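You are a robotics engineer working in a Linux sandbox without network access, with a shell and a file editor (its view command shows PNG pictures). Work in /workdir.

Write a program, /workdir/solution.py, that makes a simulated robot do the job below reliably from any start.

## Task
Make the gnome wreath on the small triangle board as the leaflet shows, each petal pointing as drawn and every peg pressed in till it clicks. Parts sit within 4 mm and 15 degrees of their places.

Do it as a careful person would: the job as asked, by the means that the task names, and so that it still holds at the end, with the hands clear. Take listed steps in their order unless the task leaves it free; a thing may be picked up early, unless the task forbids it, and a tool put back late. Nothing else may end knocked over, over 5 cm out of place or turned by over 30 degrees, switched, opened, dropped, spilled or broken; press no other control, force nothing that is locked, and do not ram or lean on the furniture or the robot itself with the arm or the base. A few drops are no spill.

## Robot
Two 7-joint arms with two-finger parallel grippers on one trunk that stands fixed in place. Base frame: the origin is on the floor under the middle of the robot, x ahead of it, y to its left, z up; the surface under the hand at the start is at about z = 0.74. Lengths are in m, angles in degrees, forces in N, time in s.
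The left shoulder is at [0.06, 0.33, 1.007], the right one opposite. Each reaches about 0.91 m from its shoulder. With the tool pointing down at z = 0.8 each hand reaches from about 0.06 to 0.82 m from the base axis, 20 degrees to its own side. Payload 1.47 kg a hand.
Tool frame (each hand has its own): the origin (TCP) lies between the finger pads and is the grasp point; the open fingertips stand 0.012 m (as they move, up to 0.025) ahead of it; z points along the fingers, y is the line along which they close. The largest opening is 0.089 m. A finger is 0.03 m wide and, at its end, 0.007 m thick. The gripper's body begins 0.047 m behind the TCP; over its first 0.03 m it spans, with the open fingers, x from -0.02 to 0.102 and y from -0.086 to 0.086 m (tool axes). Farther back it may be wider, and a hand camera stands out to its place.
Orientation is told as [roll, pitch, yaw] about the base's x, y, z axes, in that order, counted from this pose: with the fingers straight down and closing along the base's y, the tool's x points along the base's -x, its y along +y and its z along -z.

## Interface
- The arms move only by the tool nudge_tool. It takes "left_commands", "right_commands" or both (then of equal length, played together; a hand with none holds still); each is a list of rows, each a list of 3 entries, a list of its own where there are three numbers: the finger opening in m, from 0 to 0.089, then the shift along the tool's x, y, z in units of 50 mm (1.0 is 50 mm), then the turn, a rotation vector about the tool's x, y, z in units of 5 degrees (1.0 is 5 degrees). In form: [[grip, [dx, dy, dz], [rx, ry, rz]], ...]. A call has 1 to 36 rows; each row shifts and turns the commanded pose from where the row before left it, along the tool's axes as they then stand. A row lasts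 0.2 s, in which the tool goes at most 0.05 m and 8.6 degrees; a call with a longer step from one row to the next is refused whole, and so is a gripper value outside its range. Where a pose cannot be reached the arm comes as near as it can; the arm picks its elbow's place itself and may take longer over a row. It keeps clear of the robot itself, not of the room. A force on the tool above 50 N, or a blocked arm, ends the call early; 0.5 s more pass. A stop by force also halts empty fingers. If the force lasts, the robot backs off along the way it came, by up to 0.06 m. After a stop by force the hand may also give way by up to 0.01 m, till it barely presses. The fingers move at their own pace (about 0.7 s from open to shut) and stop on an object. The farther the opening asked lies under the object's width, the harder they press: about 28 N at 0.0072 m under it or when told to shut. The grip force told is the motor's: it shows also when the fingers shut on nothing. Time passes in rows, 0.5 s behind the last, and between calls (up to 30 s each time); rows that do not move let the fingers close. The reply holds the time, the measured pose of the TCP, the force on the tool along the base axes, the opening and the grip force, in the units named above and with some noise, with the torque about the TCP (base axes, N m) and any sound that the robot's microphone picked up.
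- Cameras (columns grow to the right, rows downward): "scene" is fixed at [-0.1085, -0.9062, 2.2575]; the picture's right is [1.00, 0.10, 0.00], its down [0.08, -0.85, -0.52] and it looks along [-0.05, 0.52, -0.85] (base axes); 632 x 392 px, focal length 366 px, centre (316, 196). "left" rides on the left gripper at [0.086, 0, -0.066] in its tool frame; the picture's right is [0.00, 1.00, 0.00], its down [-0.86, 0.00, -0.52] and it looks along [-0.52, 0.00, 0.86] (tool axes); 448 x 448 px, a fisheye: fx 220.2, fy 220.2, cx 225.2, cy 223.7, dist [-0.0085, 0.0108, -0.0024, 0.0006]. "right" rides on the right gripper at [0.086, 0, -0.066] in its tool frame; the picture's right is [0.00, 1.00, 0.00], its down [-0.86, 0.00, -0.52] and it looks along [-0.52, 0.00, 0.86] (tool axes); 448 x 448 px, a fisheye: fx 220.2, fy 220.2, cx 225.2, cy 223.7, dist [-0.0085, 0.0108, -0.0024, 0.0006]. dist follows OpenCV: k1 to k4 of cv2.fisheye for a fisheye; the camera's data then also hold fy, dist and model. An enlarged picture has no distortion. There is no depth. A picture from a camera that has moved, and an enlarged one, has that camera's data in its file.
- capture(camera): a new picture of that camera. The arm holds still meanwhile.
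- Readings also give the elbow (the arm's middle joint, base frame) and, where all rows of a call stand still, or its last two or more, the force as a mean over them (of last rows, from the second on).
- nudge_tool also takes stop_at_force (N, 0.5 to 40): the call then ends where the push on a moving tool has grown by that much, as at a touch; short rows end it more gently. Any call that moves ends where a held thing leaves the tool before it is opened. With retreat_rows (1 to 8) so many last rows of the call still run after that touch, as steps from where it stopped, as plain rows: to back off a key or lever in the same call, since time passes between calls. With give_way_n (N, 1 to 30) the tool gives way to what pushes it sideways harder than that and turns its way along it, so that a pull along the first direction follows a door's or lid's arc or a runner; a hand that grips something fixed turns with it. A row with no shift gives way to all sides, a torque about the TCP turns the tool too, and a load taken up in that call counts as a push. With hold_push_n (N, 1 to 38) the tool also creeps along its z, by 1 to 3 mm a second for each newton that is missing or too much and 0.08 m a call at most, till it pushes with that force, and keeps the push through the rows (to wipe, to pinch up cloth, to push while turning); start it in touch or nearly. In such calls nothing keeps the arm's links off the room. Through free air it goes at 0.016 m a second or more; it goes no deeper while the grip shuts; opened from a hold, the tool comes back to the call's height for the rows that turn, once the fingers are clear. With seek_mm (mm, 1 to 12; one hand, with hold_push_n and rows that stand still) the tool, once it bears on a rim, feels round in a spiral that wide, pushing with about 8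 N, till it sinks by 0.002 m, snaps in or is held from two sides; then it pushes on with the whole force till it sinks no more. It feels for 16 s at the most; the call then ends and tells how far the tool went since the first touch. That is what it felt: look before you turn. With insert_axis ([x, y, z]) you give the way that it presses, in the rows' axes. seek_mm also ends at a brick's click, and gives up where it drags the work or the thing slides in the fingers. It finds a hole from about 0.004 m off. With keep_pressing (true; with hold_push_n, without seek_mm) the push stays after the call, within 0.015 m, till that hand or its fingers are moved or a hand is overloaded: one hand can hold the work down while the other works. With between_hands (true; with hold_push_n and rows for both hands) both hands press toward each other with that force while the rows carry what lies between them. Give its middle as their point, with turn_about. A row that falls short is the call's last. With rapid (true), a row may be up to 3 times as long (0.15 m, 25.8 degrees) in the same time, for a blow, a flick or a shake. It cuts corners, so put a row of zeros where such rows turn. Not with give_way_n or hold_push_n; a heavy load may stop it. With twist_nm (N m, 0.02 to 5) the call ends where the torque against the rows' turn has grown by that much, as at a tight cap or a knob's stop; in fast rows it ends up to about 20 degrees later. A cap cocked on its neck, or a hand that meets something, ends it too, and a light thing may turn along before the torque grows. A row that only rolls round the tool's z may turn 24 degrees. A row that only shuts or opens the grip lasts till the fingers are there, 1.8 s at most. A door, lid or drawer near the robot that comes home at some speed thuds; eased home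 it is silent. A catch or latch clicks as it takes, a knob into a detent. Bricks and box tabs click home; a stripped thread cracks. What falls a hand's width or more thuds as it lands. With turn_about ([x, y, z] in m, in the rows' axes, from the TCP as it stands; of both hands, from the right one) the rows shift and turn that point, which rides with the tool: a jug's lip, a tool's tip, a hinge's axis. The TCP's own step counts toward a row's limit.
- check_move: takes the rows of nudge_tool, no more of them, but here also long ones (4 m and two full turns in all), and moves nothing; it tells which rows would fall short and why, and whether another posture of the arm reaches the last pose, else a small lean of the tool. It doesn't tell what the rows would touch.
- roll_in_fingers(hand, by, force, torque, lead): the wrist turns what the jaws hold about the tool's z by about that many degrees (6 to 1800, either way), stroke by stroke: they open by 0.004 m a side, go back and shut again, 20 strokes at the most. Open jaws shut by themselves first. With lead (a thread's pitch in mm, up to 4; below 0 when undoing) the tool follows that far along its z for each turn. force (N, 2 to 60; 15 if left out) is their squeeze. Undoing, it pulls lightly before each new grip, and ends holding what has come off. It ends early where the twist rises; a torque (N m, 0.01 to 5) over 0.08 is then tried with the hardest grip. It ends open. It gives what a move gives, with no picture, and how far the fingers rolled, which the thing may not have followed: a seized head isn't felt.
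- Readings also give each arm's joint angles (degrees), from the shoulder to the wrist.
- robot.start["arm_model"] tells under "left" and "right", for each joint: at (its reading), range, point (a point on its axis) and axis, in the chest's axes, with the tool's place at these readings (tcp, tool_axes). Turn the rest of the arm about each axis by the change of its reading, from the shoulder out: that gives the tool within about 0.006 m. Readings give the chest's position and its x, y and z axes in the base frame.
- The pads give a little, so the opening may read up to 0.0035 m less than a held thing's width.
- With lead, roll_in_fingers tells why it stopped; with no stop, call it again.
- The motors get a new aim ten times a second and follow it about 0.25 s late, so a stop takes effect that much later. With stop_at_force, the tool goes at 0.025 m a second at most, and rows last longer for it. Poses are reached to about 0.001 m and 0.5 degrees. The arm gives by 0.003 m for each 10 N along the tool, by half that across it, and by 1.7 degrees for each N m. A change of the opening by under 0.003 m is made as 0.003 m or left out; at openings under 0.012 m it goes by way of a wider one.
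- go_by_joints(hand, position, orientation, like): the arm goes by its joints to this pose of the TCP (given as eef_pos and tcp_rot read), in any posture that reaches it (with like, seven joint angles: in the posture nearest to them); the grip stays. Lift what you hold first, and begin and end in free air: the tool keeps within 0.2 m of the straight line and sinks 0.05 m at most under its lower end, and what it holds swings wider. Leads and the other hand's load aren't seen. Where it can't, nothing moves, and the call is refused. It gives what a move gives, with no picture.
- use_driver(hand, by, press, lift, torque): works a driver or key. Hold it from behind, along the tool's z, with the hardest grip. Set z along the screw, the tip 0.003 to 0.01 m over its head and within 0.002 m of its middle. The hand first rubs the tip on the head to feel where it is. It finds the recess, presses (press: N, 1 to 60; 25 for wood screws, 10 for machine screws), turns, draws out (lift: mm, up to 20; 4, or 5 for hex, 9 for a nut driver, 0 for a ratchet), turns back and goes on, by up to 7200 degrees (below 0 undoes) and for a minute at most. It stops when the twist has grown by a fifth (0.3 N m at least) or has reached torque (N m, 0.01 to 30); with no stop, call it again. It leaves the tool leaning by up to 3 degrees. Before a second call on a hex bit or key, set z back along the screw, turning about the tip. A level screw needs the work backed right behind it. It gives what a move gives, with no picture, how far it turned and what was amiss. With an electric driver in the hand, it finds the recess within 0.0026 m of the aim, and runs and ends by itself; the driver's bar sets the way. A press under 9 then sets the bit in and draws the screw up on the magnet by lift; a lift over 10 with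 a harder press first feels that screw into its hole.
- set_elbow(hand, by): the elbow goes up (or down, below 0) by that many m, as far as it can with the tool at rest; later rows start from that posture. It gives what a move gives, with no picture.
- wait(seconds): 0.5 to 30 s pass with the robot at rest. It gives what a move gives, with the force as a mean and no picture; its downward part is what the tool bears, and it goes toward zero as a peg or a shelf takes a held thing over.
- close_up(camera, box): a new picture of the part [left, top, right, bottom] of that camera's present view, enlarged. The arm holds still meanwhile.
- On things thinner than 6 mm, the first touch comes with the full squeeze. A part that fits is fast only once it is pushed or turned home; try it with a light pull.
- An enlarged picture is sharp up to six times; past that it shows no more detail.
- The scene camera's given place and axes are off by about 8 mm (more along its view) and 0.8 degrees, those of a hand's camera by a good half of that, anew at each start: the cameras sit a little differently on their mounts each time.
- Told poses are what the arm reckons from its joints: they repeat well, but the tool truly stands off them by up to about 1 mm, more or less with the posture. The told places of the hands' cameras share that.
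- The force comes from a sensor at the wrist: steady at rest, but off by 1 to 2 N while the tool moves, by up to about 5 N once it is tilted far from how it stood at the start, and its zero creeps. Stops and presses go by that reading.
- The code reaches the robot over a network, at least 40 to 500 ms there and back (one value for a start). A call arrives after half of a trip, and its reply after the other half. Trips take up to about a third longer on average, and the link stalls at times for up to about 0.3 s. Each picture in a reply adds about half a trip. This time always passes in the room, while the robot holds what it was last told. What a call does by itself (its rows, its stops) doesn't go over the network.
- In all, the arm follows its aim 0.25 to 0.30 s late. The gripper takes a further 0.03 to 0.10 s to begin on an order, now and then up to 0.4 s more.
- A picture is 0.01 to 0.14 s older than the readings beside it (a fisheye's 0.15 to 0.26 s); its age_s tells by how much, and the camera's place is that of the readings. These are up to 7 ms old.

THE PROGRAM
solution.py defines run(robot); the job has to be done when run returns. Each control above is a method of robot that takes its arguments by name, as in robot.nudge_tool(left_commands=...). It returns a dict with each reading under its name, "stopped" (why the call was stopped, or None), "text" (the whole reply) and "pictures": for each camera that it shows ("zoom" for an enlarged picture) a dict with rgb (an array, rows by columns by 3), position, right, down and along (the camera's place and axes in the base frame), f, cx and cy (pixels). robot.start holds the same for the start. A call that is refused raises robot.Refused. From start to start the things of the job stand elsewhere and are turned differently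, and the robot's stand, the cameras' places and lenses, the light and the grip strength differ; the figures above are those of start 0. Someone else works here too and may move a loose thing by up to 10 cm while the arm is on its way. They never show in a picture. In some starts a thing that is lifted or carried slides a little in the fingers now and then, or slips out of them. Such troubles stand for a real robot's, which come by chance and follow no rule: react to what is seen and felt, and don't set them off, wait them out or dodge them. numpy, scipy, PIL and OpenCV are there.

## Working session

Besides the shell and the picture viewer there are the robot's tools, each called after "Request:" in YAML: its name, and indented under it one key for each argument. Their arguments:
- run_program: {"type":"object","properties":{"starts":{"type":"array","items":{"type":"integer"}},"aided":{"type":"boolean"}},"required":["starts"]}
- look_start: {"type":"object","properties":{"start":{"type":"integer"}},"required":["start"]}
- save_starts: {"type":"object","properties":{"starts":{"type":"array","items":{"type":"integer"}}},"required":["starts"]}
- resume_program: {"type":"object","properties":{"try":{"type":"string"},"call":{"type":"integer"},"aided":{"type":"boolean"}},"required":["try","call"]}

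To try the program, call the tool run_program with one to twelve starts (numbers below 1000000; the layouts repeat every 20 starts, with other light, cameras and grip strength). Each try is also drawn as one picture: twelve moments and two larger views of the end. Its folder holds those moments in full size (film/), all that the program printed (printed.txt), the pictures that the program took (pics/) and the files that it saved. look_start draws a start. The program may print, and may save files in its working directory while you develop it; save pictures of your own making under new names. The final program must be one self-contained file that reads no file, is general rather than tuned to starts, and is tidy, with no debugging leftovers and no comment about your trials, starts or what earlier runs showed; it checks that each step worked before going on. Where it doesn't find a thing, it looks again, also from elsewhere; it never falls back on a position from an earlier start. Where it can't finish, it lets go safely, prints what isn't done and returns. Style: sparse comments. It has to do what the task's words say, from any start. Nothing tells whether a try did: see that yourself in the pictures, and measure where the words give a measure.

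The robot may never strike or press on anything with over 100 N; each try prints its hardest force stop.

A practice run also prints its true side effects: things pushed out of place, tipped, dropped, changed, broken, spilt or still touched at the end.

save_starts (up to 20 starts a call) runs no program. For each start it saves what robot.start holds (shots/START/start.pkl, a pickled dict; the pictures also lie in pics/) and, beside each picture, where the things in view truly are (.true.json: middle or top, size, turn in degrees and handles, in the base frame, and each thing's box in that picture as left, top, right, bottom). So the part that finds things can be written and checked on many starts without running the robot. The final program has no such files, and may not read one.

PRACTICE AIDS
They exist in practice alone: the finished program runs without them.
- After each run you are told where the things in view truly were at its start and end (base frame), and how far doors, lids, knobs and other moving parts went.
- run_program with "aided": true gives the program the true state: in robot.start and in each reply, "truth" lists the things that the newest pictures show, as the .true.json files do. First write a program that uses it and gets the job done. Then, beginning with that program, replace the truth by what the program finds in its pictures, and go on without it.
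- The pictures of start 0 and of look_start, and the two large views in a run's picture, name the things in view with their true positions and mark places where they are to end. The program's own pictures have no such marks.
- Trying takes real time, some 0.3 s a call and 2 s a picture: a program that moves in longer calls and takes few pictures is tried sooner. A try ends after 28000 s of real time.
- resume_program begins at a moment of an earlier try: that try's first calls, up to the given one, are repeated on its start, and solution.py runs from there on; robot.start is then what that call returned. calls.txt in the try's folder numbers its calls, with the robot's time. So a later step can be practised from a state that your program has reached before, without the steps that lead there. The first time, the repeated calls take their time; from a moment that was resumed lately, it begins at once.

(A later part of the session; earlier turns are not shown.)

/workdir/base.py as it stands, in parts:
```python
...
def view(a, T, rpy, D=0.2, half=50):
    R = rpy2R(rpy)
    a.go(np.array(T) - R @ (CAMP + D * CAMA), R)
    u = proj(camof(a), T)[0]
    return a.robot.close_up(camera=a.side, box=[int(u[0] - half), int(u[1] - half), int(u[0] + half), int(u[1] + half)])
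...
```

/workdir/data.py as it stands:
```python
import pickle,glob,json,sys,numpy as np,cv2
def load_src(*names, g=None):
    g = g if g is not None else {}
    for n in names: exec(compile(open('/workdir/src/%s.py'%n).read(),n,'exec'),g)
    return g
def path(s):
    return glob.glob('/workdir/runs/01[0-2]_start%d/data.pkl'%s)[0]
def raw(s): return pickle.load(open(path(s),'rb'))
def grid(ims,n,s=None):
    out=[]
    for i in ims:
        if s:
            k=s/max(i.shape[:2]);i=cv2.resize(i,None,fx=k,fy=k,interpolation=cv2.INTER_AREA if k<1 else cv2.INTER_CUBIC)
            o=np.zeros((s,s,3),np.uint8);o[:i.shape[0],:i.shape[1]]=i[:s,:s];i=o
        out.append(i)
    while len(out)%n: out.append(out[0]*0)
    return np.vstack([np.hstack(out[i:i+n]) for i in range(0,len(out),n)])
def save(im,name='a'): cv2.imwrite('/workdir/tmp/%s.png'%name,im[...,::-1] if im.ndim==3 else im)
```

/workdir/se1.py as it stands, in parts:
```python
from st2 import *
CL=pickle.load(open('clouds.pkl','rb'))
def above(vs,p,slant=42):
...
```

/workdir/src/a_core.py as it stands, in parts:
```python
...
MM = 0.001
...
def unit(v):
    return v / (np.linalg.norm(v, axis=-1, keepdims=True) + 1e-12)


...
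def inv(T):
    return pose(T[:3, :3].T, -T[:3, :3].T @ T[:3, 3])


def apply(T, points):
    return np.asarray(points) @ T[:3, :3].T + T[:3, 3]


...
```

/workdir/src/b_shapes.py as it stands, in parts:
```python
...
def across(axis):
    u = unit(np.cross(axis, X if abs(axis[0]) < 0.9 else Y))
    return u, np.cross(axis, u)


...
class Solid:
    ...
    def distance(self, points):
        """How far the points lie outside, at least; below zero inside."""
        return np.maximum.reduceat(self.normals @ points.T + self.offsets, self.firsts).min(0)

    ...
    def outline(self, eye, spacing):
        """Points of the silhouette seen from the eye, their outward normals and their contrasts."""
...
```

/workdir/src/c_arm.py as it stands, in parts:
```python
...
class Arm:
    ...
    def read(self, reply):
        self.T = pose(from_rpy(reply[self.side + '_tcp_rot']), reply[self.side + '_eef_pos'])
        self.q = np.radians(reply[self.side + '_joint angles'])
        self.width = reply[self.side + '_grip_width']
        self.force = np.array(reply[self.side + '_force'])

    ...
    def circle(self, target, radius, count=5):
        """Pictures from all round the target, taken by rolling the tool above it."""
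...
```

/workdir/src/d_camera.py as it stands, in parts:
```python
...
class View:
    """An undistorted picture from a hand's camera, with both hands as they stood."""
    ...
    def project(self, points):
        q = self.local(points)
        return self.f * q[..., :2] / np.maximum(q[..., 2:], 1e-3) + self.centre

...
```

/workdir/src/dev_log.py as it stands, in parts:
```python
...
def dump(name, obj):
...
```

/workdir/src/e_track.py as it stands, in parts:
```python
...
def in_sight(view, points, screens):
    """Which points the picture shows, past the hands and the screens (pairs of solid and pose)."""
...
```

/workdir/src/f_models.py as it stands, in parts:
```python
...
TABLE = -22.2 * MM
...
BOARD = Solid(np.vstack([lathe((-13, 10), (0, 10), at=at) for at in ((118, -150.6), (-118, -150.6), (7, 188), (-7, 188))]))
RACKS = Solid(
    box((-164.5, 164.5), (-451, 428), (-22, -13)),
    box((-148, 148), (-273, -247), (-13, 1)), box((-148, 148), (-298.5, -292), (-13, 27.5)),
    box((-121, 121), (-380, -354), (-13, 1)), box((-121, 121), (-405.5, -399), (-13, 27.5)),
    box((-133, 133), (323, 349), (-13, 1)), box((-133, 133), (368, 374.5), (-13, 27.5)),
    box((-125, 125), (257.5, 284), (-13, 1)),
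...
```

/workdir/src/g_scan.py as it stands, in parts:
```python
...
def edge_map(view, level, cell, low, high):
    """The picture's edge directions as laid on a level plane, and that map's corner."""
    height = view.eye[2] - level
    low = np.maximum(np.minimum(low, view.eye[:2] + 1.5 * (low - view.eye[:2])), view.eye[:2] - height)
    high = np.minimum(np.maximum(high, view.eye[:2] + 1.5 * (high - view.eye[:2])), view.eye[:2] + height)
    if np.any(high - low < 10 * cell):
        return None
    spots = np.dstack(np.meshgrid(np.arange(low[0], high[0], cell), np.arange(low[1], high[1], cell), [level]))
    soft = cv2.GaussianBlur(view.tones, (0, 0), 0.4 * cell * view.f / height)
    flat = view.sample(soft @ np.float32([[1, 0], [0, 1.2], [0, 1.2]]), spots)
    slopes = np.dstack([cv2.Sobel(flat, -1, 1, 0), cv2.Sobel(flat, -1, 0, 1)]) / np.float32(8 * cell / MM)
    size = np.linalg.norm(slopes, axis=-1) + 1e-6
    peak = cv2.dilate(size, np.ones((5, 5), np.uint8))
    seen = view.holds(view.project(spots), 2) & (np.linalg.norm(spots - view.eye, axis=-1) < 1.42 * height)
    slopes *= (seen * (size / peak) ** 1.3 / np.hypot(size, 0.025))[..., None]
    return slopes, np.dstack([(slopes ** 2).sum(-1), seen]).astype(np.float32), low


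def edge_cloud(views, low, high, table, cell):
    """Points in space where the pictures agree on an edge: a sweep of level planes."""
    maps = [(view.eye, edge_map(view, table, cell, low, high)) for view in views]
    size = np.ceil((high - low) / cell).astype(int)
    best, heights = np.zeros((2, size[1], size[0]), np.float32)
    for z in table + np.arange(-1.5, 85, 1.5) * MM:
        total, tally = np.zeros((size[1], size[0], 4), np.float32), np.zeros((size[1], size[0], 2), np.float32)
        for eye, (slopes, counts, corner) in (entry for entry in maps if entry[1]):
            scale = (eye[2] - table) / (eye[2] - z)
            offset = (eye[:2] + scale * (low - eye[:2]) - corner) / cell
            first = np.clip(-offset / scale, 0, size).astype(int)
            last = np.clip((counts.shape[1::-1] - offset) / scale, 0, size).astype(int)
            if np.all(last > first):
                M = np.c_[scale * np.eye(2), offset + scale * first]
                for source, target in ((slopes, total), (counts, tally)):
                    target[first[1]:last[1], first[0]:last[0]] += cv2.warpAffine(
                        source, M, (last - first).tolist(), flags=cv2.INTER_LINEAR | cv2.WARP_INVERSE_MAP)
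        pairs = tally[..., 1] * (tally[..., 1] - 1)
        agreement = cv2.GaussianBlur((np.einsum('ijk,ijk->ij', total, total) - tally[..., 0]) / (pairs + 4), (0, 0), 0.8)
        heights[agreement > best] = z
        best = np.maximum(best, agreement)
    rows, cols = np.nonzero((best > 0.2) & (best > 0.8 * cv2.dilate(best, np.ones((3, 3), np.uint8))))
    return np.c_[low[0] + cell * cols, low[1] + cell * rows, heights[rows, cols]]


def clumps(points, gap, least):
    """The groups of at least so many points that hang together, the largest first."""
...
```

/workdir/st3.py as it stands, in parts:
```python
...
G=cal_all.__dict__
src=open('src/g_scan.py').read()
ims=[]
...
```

```bash
cd /workdir && cat > data3.py <<'EOF'
from data import *
import time
load_src('a_core','b_shapes','c_arm','d_camera','e_track','f_models','g_scan','h_setup',g=globals())
S3=[1,2,4,9,10,13,15,18,19]
def V(d): return View(d,d['side'],d['tool'],d['mount'],d['hands'],d['cast'])
def unplain(o):
    if isinstance(o,dict): return V(o) if o.get('view') is True else {k:unplain(v) for k,v in o.items()}
    if isinstance(o,list): return [unplain(v) for v in o]
    return o
def load(p): return unplain(pickle.load(open(p,'rb')))
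def d3(s): return load('/workdir/runs/015_start%d/data.pkl'%s)
def show(P,lo,hi,tab,cell=.001):
    n=np.ceil((hi-lo)/cell).astype(int)+2;im=np.zeros((n[1],n[0],3),np.uint8)
    col=cv2.applyColorMap(np.clip((P[:,2]-tab)/.085*235+20,0,255).astype(np.uint8)[None],cv2.COLORMAP_TURBO)[0,:,::-1]
    u=((P[:,:2]-lo)/cell+.5).astype(int)
    for a in(0,1):
        for b in(0,1): im[u[:,1]+a,u[:,0]+b]=col
    return im
def draw(v,items,k=2,crop=None,sp=1.5,screens=None):
    im=cv2.resize(np.clip(255*(v.rgb/255.)**0.8,0,255).astype(np.uint8),None,fx=k,fy=k,interpolation=cv2.INTER_CUBIC)
    for it in items:
        solid,T=it[:2]
        p,n,_=solid.outline(apply(inv(T),v.eye),sp*MM);p=apply(T,p)
        if screens is not None: p=p[in_sight(v,p+n@T[:3,:3].T*MM,screens)]
        for u in np.clip((v.project(p)+.5)*k-.5,-1e4,1e4): cv2.circle(im,(int(u[0]*16),int(u[1]*16)),12,it[2] if len(it)>2 else (0,255,0),-1,cv2.LINE_AA,4)
    if crop:
        solid,T=items[0][:2];c=apply(T,solid.middle);u=v.project(c)*k;r=int(k*np.linalg.norm(v.project(c+crop*np.array(across(unit(c-v.eye))))-v.project(c),axis=1).mean())
        r=min(max(r,20),900);im=cv2.getRectSubPix(im,(2*r,2*r),(float(u[0]),float(u[1])))
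    return im
def truth(s): return json.load(open(glob.glob('/workdir/shots/%d/pics/*scene*.true.json'%s)[0]))['things']
EOF
grep -h -v '^   #' runs/015_start*/log.txt | cut -c1-150; python - <<'EOF'
from data3 import *
C={};ims=[]
for s in S3:
    d=d3(s);vs=d['survey'];B=d['boards'][0];t=time.time();tab=B[2,3]+TABLE
    lo,hi=B[:2,3]-[.22,.56],B[:2,3]+[.36,.56]
    P=C[s]=edge_cloud(vs,lo,hi,tab,.00125);print(s,len(P),'%.1f'%(time.time()-t),round(vs[0].f),round(d['close'][0][2][0].f))
    if s in (15,9,4):
        P=P[P[:,2]>tab+2.5*MM]
        for solid,T,m in [(RACKS,B,2.5),(BOARD,B,2.5)]: P=P[solid.distance(apply(inv(T),P))>m*MM]
        ims.append(show(np.vstack(clumps(P,3.5*MM,15)),lo,hi,tab)[:1115,:575])
pickle.dump(C,open('clouds.pkl','wb'));save(np.hstack(ims))
EOF
```

```text
board [ 0.4899074 -0.001188   0.7622   ]
[ 0.48936099 -0.00256285  0.76236448] [0.         0.         0.00018784] [0.         0.00539184 0.00824404]
[ 0.49024119 -0.00280077  0.76182865] [0.         0.         0.00052243] [0.         0.02101779 0.01643682]
board [ 0.39048125 -0.10552421  0.7622    ]
[ 0.38987143 -0.10322999  0.76189023] [ 0.          0.         -0.00100978] [0.         0.03053474 0.05312324]
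[ 0.39040997 -0.1030328   0.76213268] [0.         0.         0.00018687] [0.         0.0129118  0.04175282]
board [0.44414996 0.09242269 0.7622    ]
[0.4397622  0.0971966  0.76178728] [ 0.          0.         -0.00068054] [ 0.          0.01291823 -0.00188255]
[0.440358   0.09715117 0.76204596] [ 0.          0.         -0.00056135] [ 0.          0.0149951  -0.00297475]
board [0.43856798 0.04910971 0.7622    ]
[0.44044772 0.0466383  0.7621535 ] [ 0.          0.         -0.00080771] [ 0.         -0.00599074  0.03312755]
[0.44018729 0.04693948 0.76217078] [0.         0.         0.00024583] [0.         0.02995014 0.06612468]
board [ 0.39339309 -0.09650386  0.7622    ]
[ 0.38992241 -0.10262124  0.7622215 ] [ 0.          0.         -0.00145179] [0.         0.05126357 0.01539421]
[ 0.39006848 -0.1029158   0.76231608] [0.         0.         0.00040475] [ 0.          0.00289392 -0.02146316]
board [ 0.53843045 -0.04698704  0.7622    ]
[ 0.54125644 -0.05258932  0.76248732] [0.         0.         0.00149231] [ 0.         0.0285778 -0.0064981]
[ 0.53996368 -0.05294951  0.76184415] [0.         0.         0.00030225] [0.         0.04425621 0.01679015]
board [ 0.43672585 -0.0494535   0.7622    ]
[ 0.4405154  -0.05282473  0.76206287] [0.         0.         0.00070787] [0.         0.00624943 0.01412892]
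[ 0.4403505  -0.05189793  0.76128555] [ 0.00000000e+00  0.00000000e+00 -4.35629529e-05] [0.         0.01365304 0.04398274]
board [ 3.89746661e-01 -1.07869939e-05  7.62200000e-01]
[ 0.38938023 -0.00344681  0.7631338 ] [ 0.          0.         -0.00036547] [0.         0.06771922 0.04058433]
[ 0.38953322 -0.00209994  0.76141472] [0.         0.         0.00277427] [0.         0.03007174 0.0254972 ]
board [ 0.38455113 -0.05006558  0.7472    ]
[ 0.38917565 -0.05268815  0.76212906] [ 0.          0.         -0.00016817] [ 0.         -0.01908541  0.00494766]
[ 0.38973296 -0.05302283  0.76173122] [ 0.         0.        -0.0005325] [0.         0.01293588 0.02482033]
1 20218 8.6 283 590
2 22214 8.6 280 583
4 20633 8.3 284 579
9 19364 8.7 283 595
10 21059 8.8 283 568
13 22167 7.6 280 567
15 22707 7.3 283 589
18 23227 7.9 283 594
19 21207 6.7 283 589
```

View /workdir/tmp/a.png

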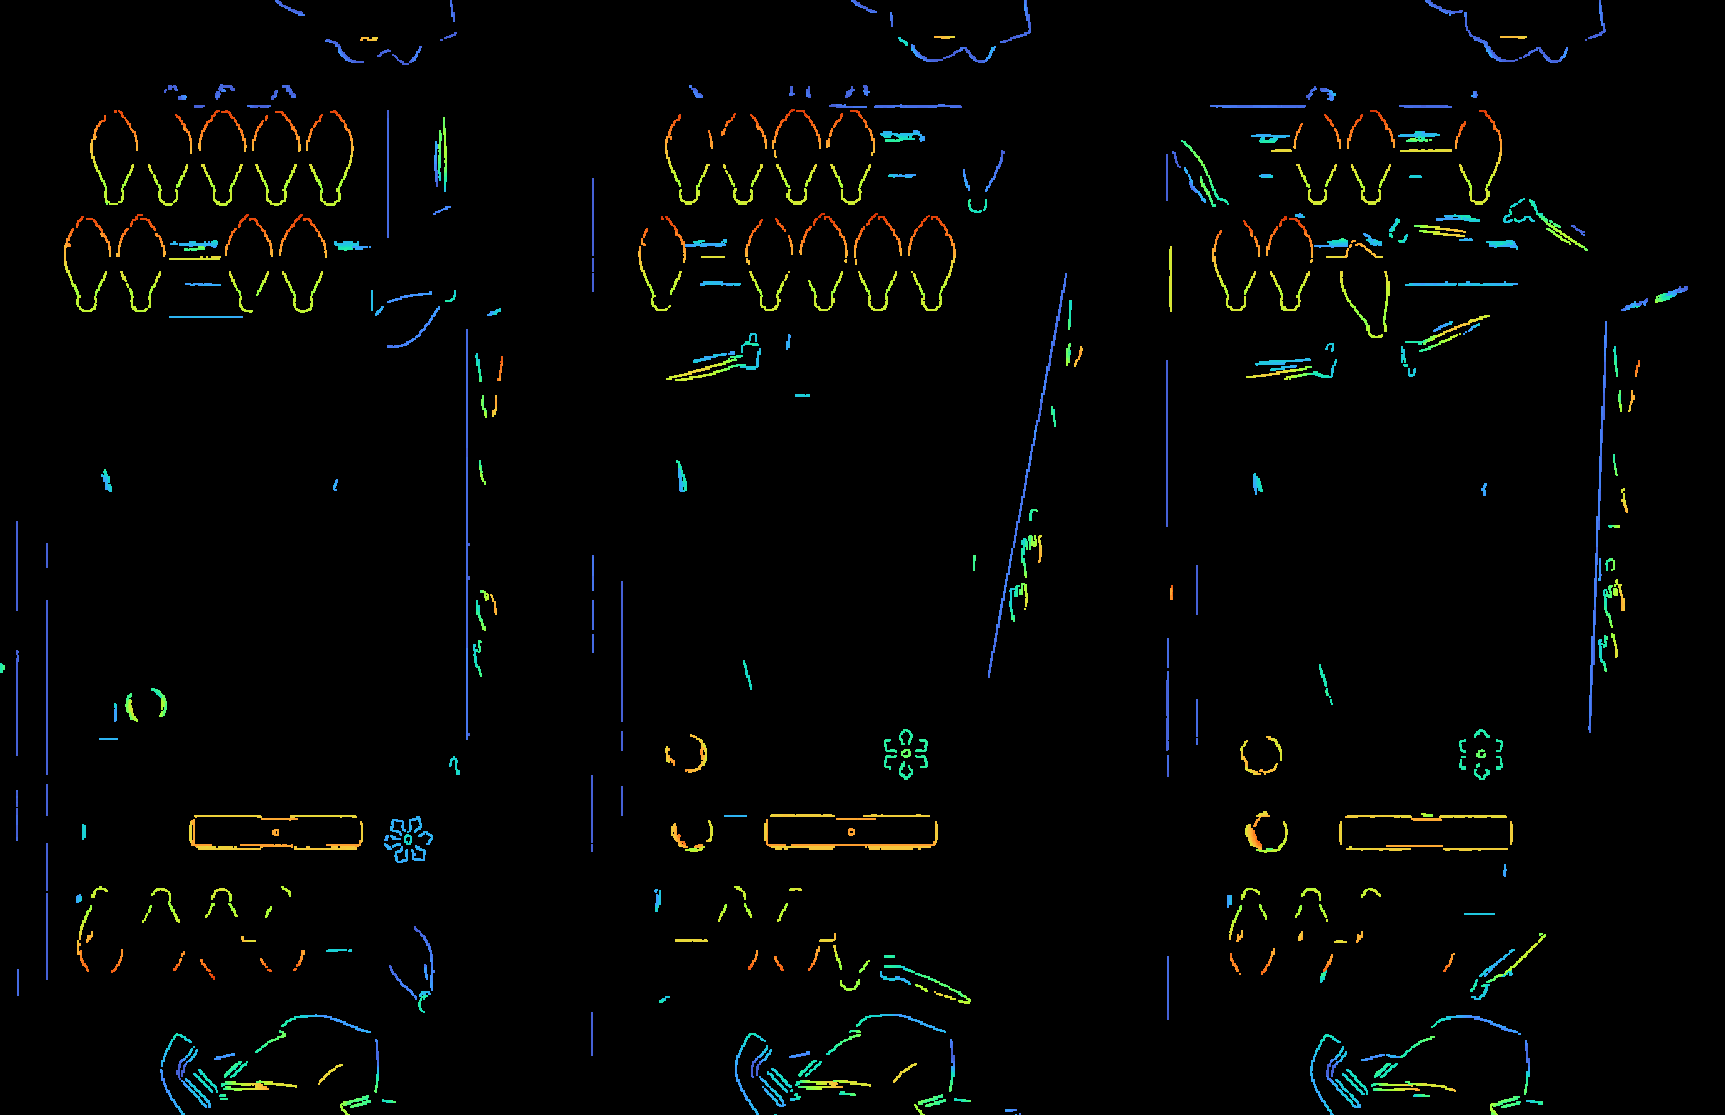

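```bash
cd /workdir && python - <<'EOF'
import data3
from data3 import *
G=data3.__dict__;src=open('src/g_scan.py').read();ims=[]
for s in (4,9):
    d=d3(s);vs=d['survey'];B=d['boards'][0];tab=B[2,3]+TABLE
    lo,hi=B[:2,3]+[-.22,.1],B[:2,3]+[.30,.5]
    for bl,pw,fl,th in ((1.1,1.3,.025,.15),(1.1,.6,.02,.18),(1.6,1,.015,.2)):
        exec(src.replace('0.4 * cell * view.f','%f * cell * view.f'%bl).replace('** 1.3 / np.hypot(size, 0.025)','** %f / np.hypot(size, %f)'%(pw,fl)).replace('best > 0.2)','best > %f)'%th).replace('best > 0.8 *','best > 0.87 *'),G)
        P=G['edge_cloud'](vs,lo,hi,tab,.00125);P=P[P[:,2]>tab+2.5*MM]
        for solid,T,m in [(RACKS,B,2.5),(BOARD,B,2.5)]: P=P[solid.distance(apply(inv(T),P))>m*MM]
        ims.append(show(P,lo,hi,tab)[:400,:520])
save(grid(ims,3))
EOF
```

```text
(no output)
```

View /workdir/tmp/a.png

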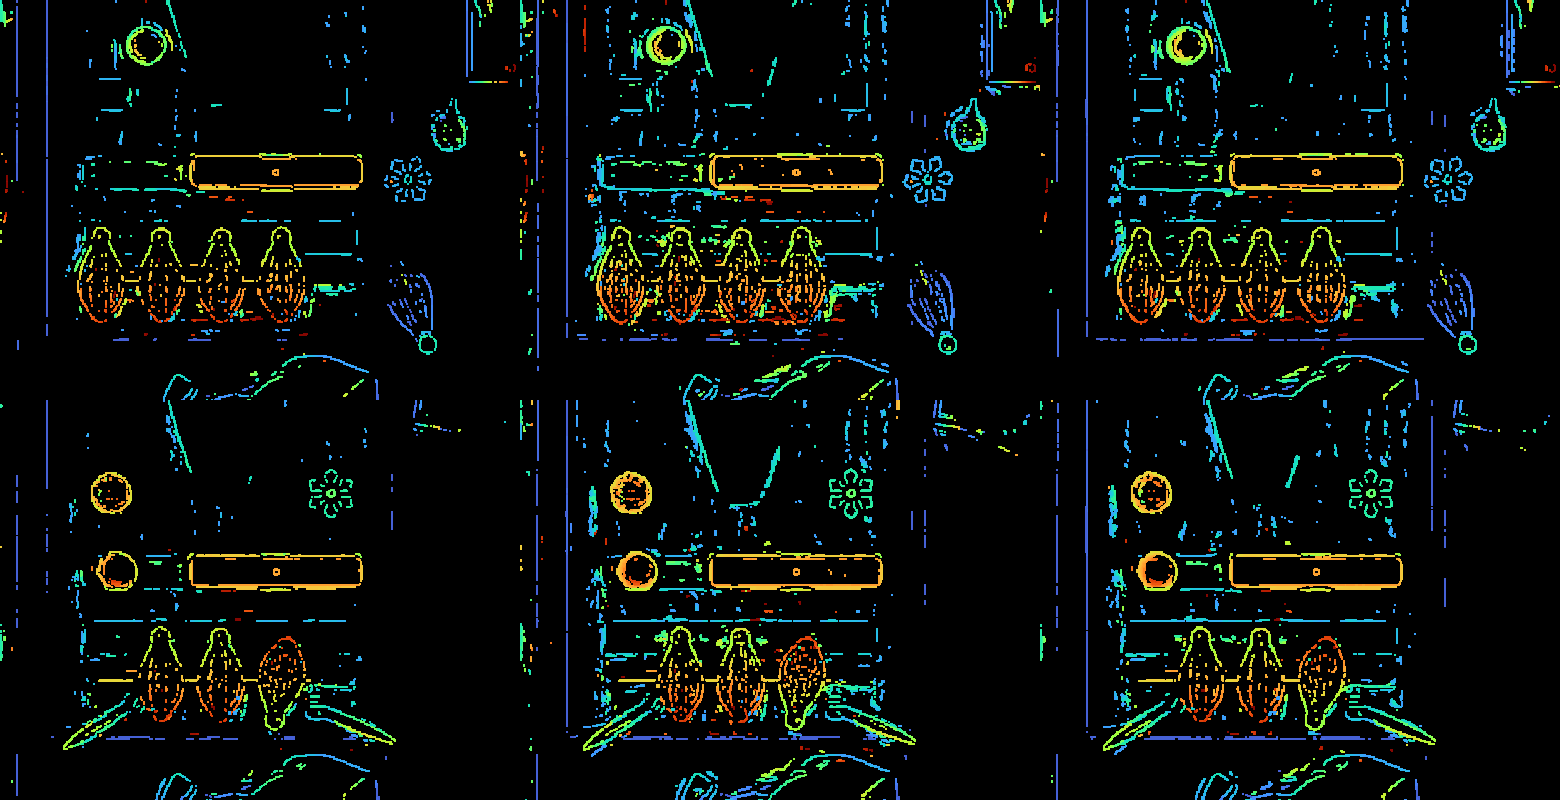

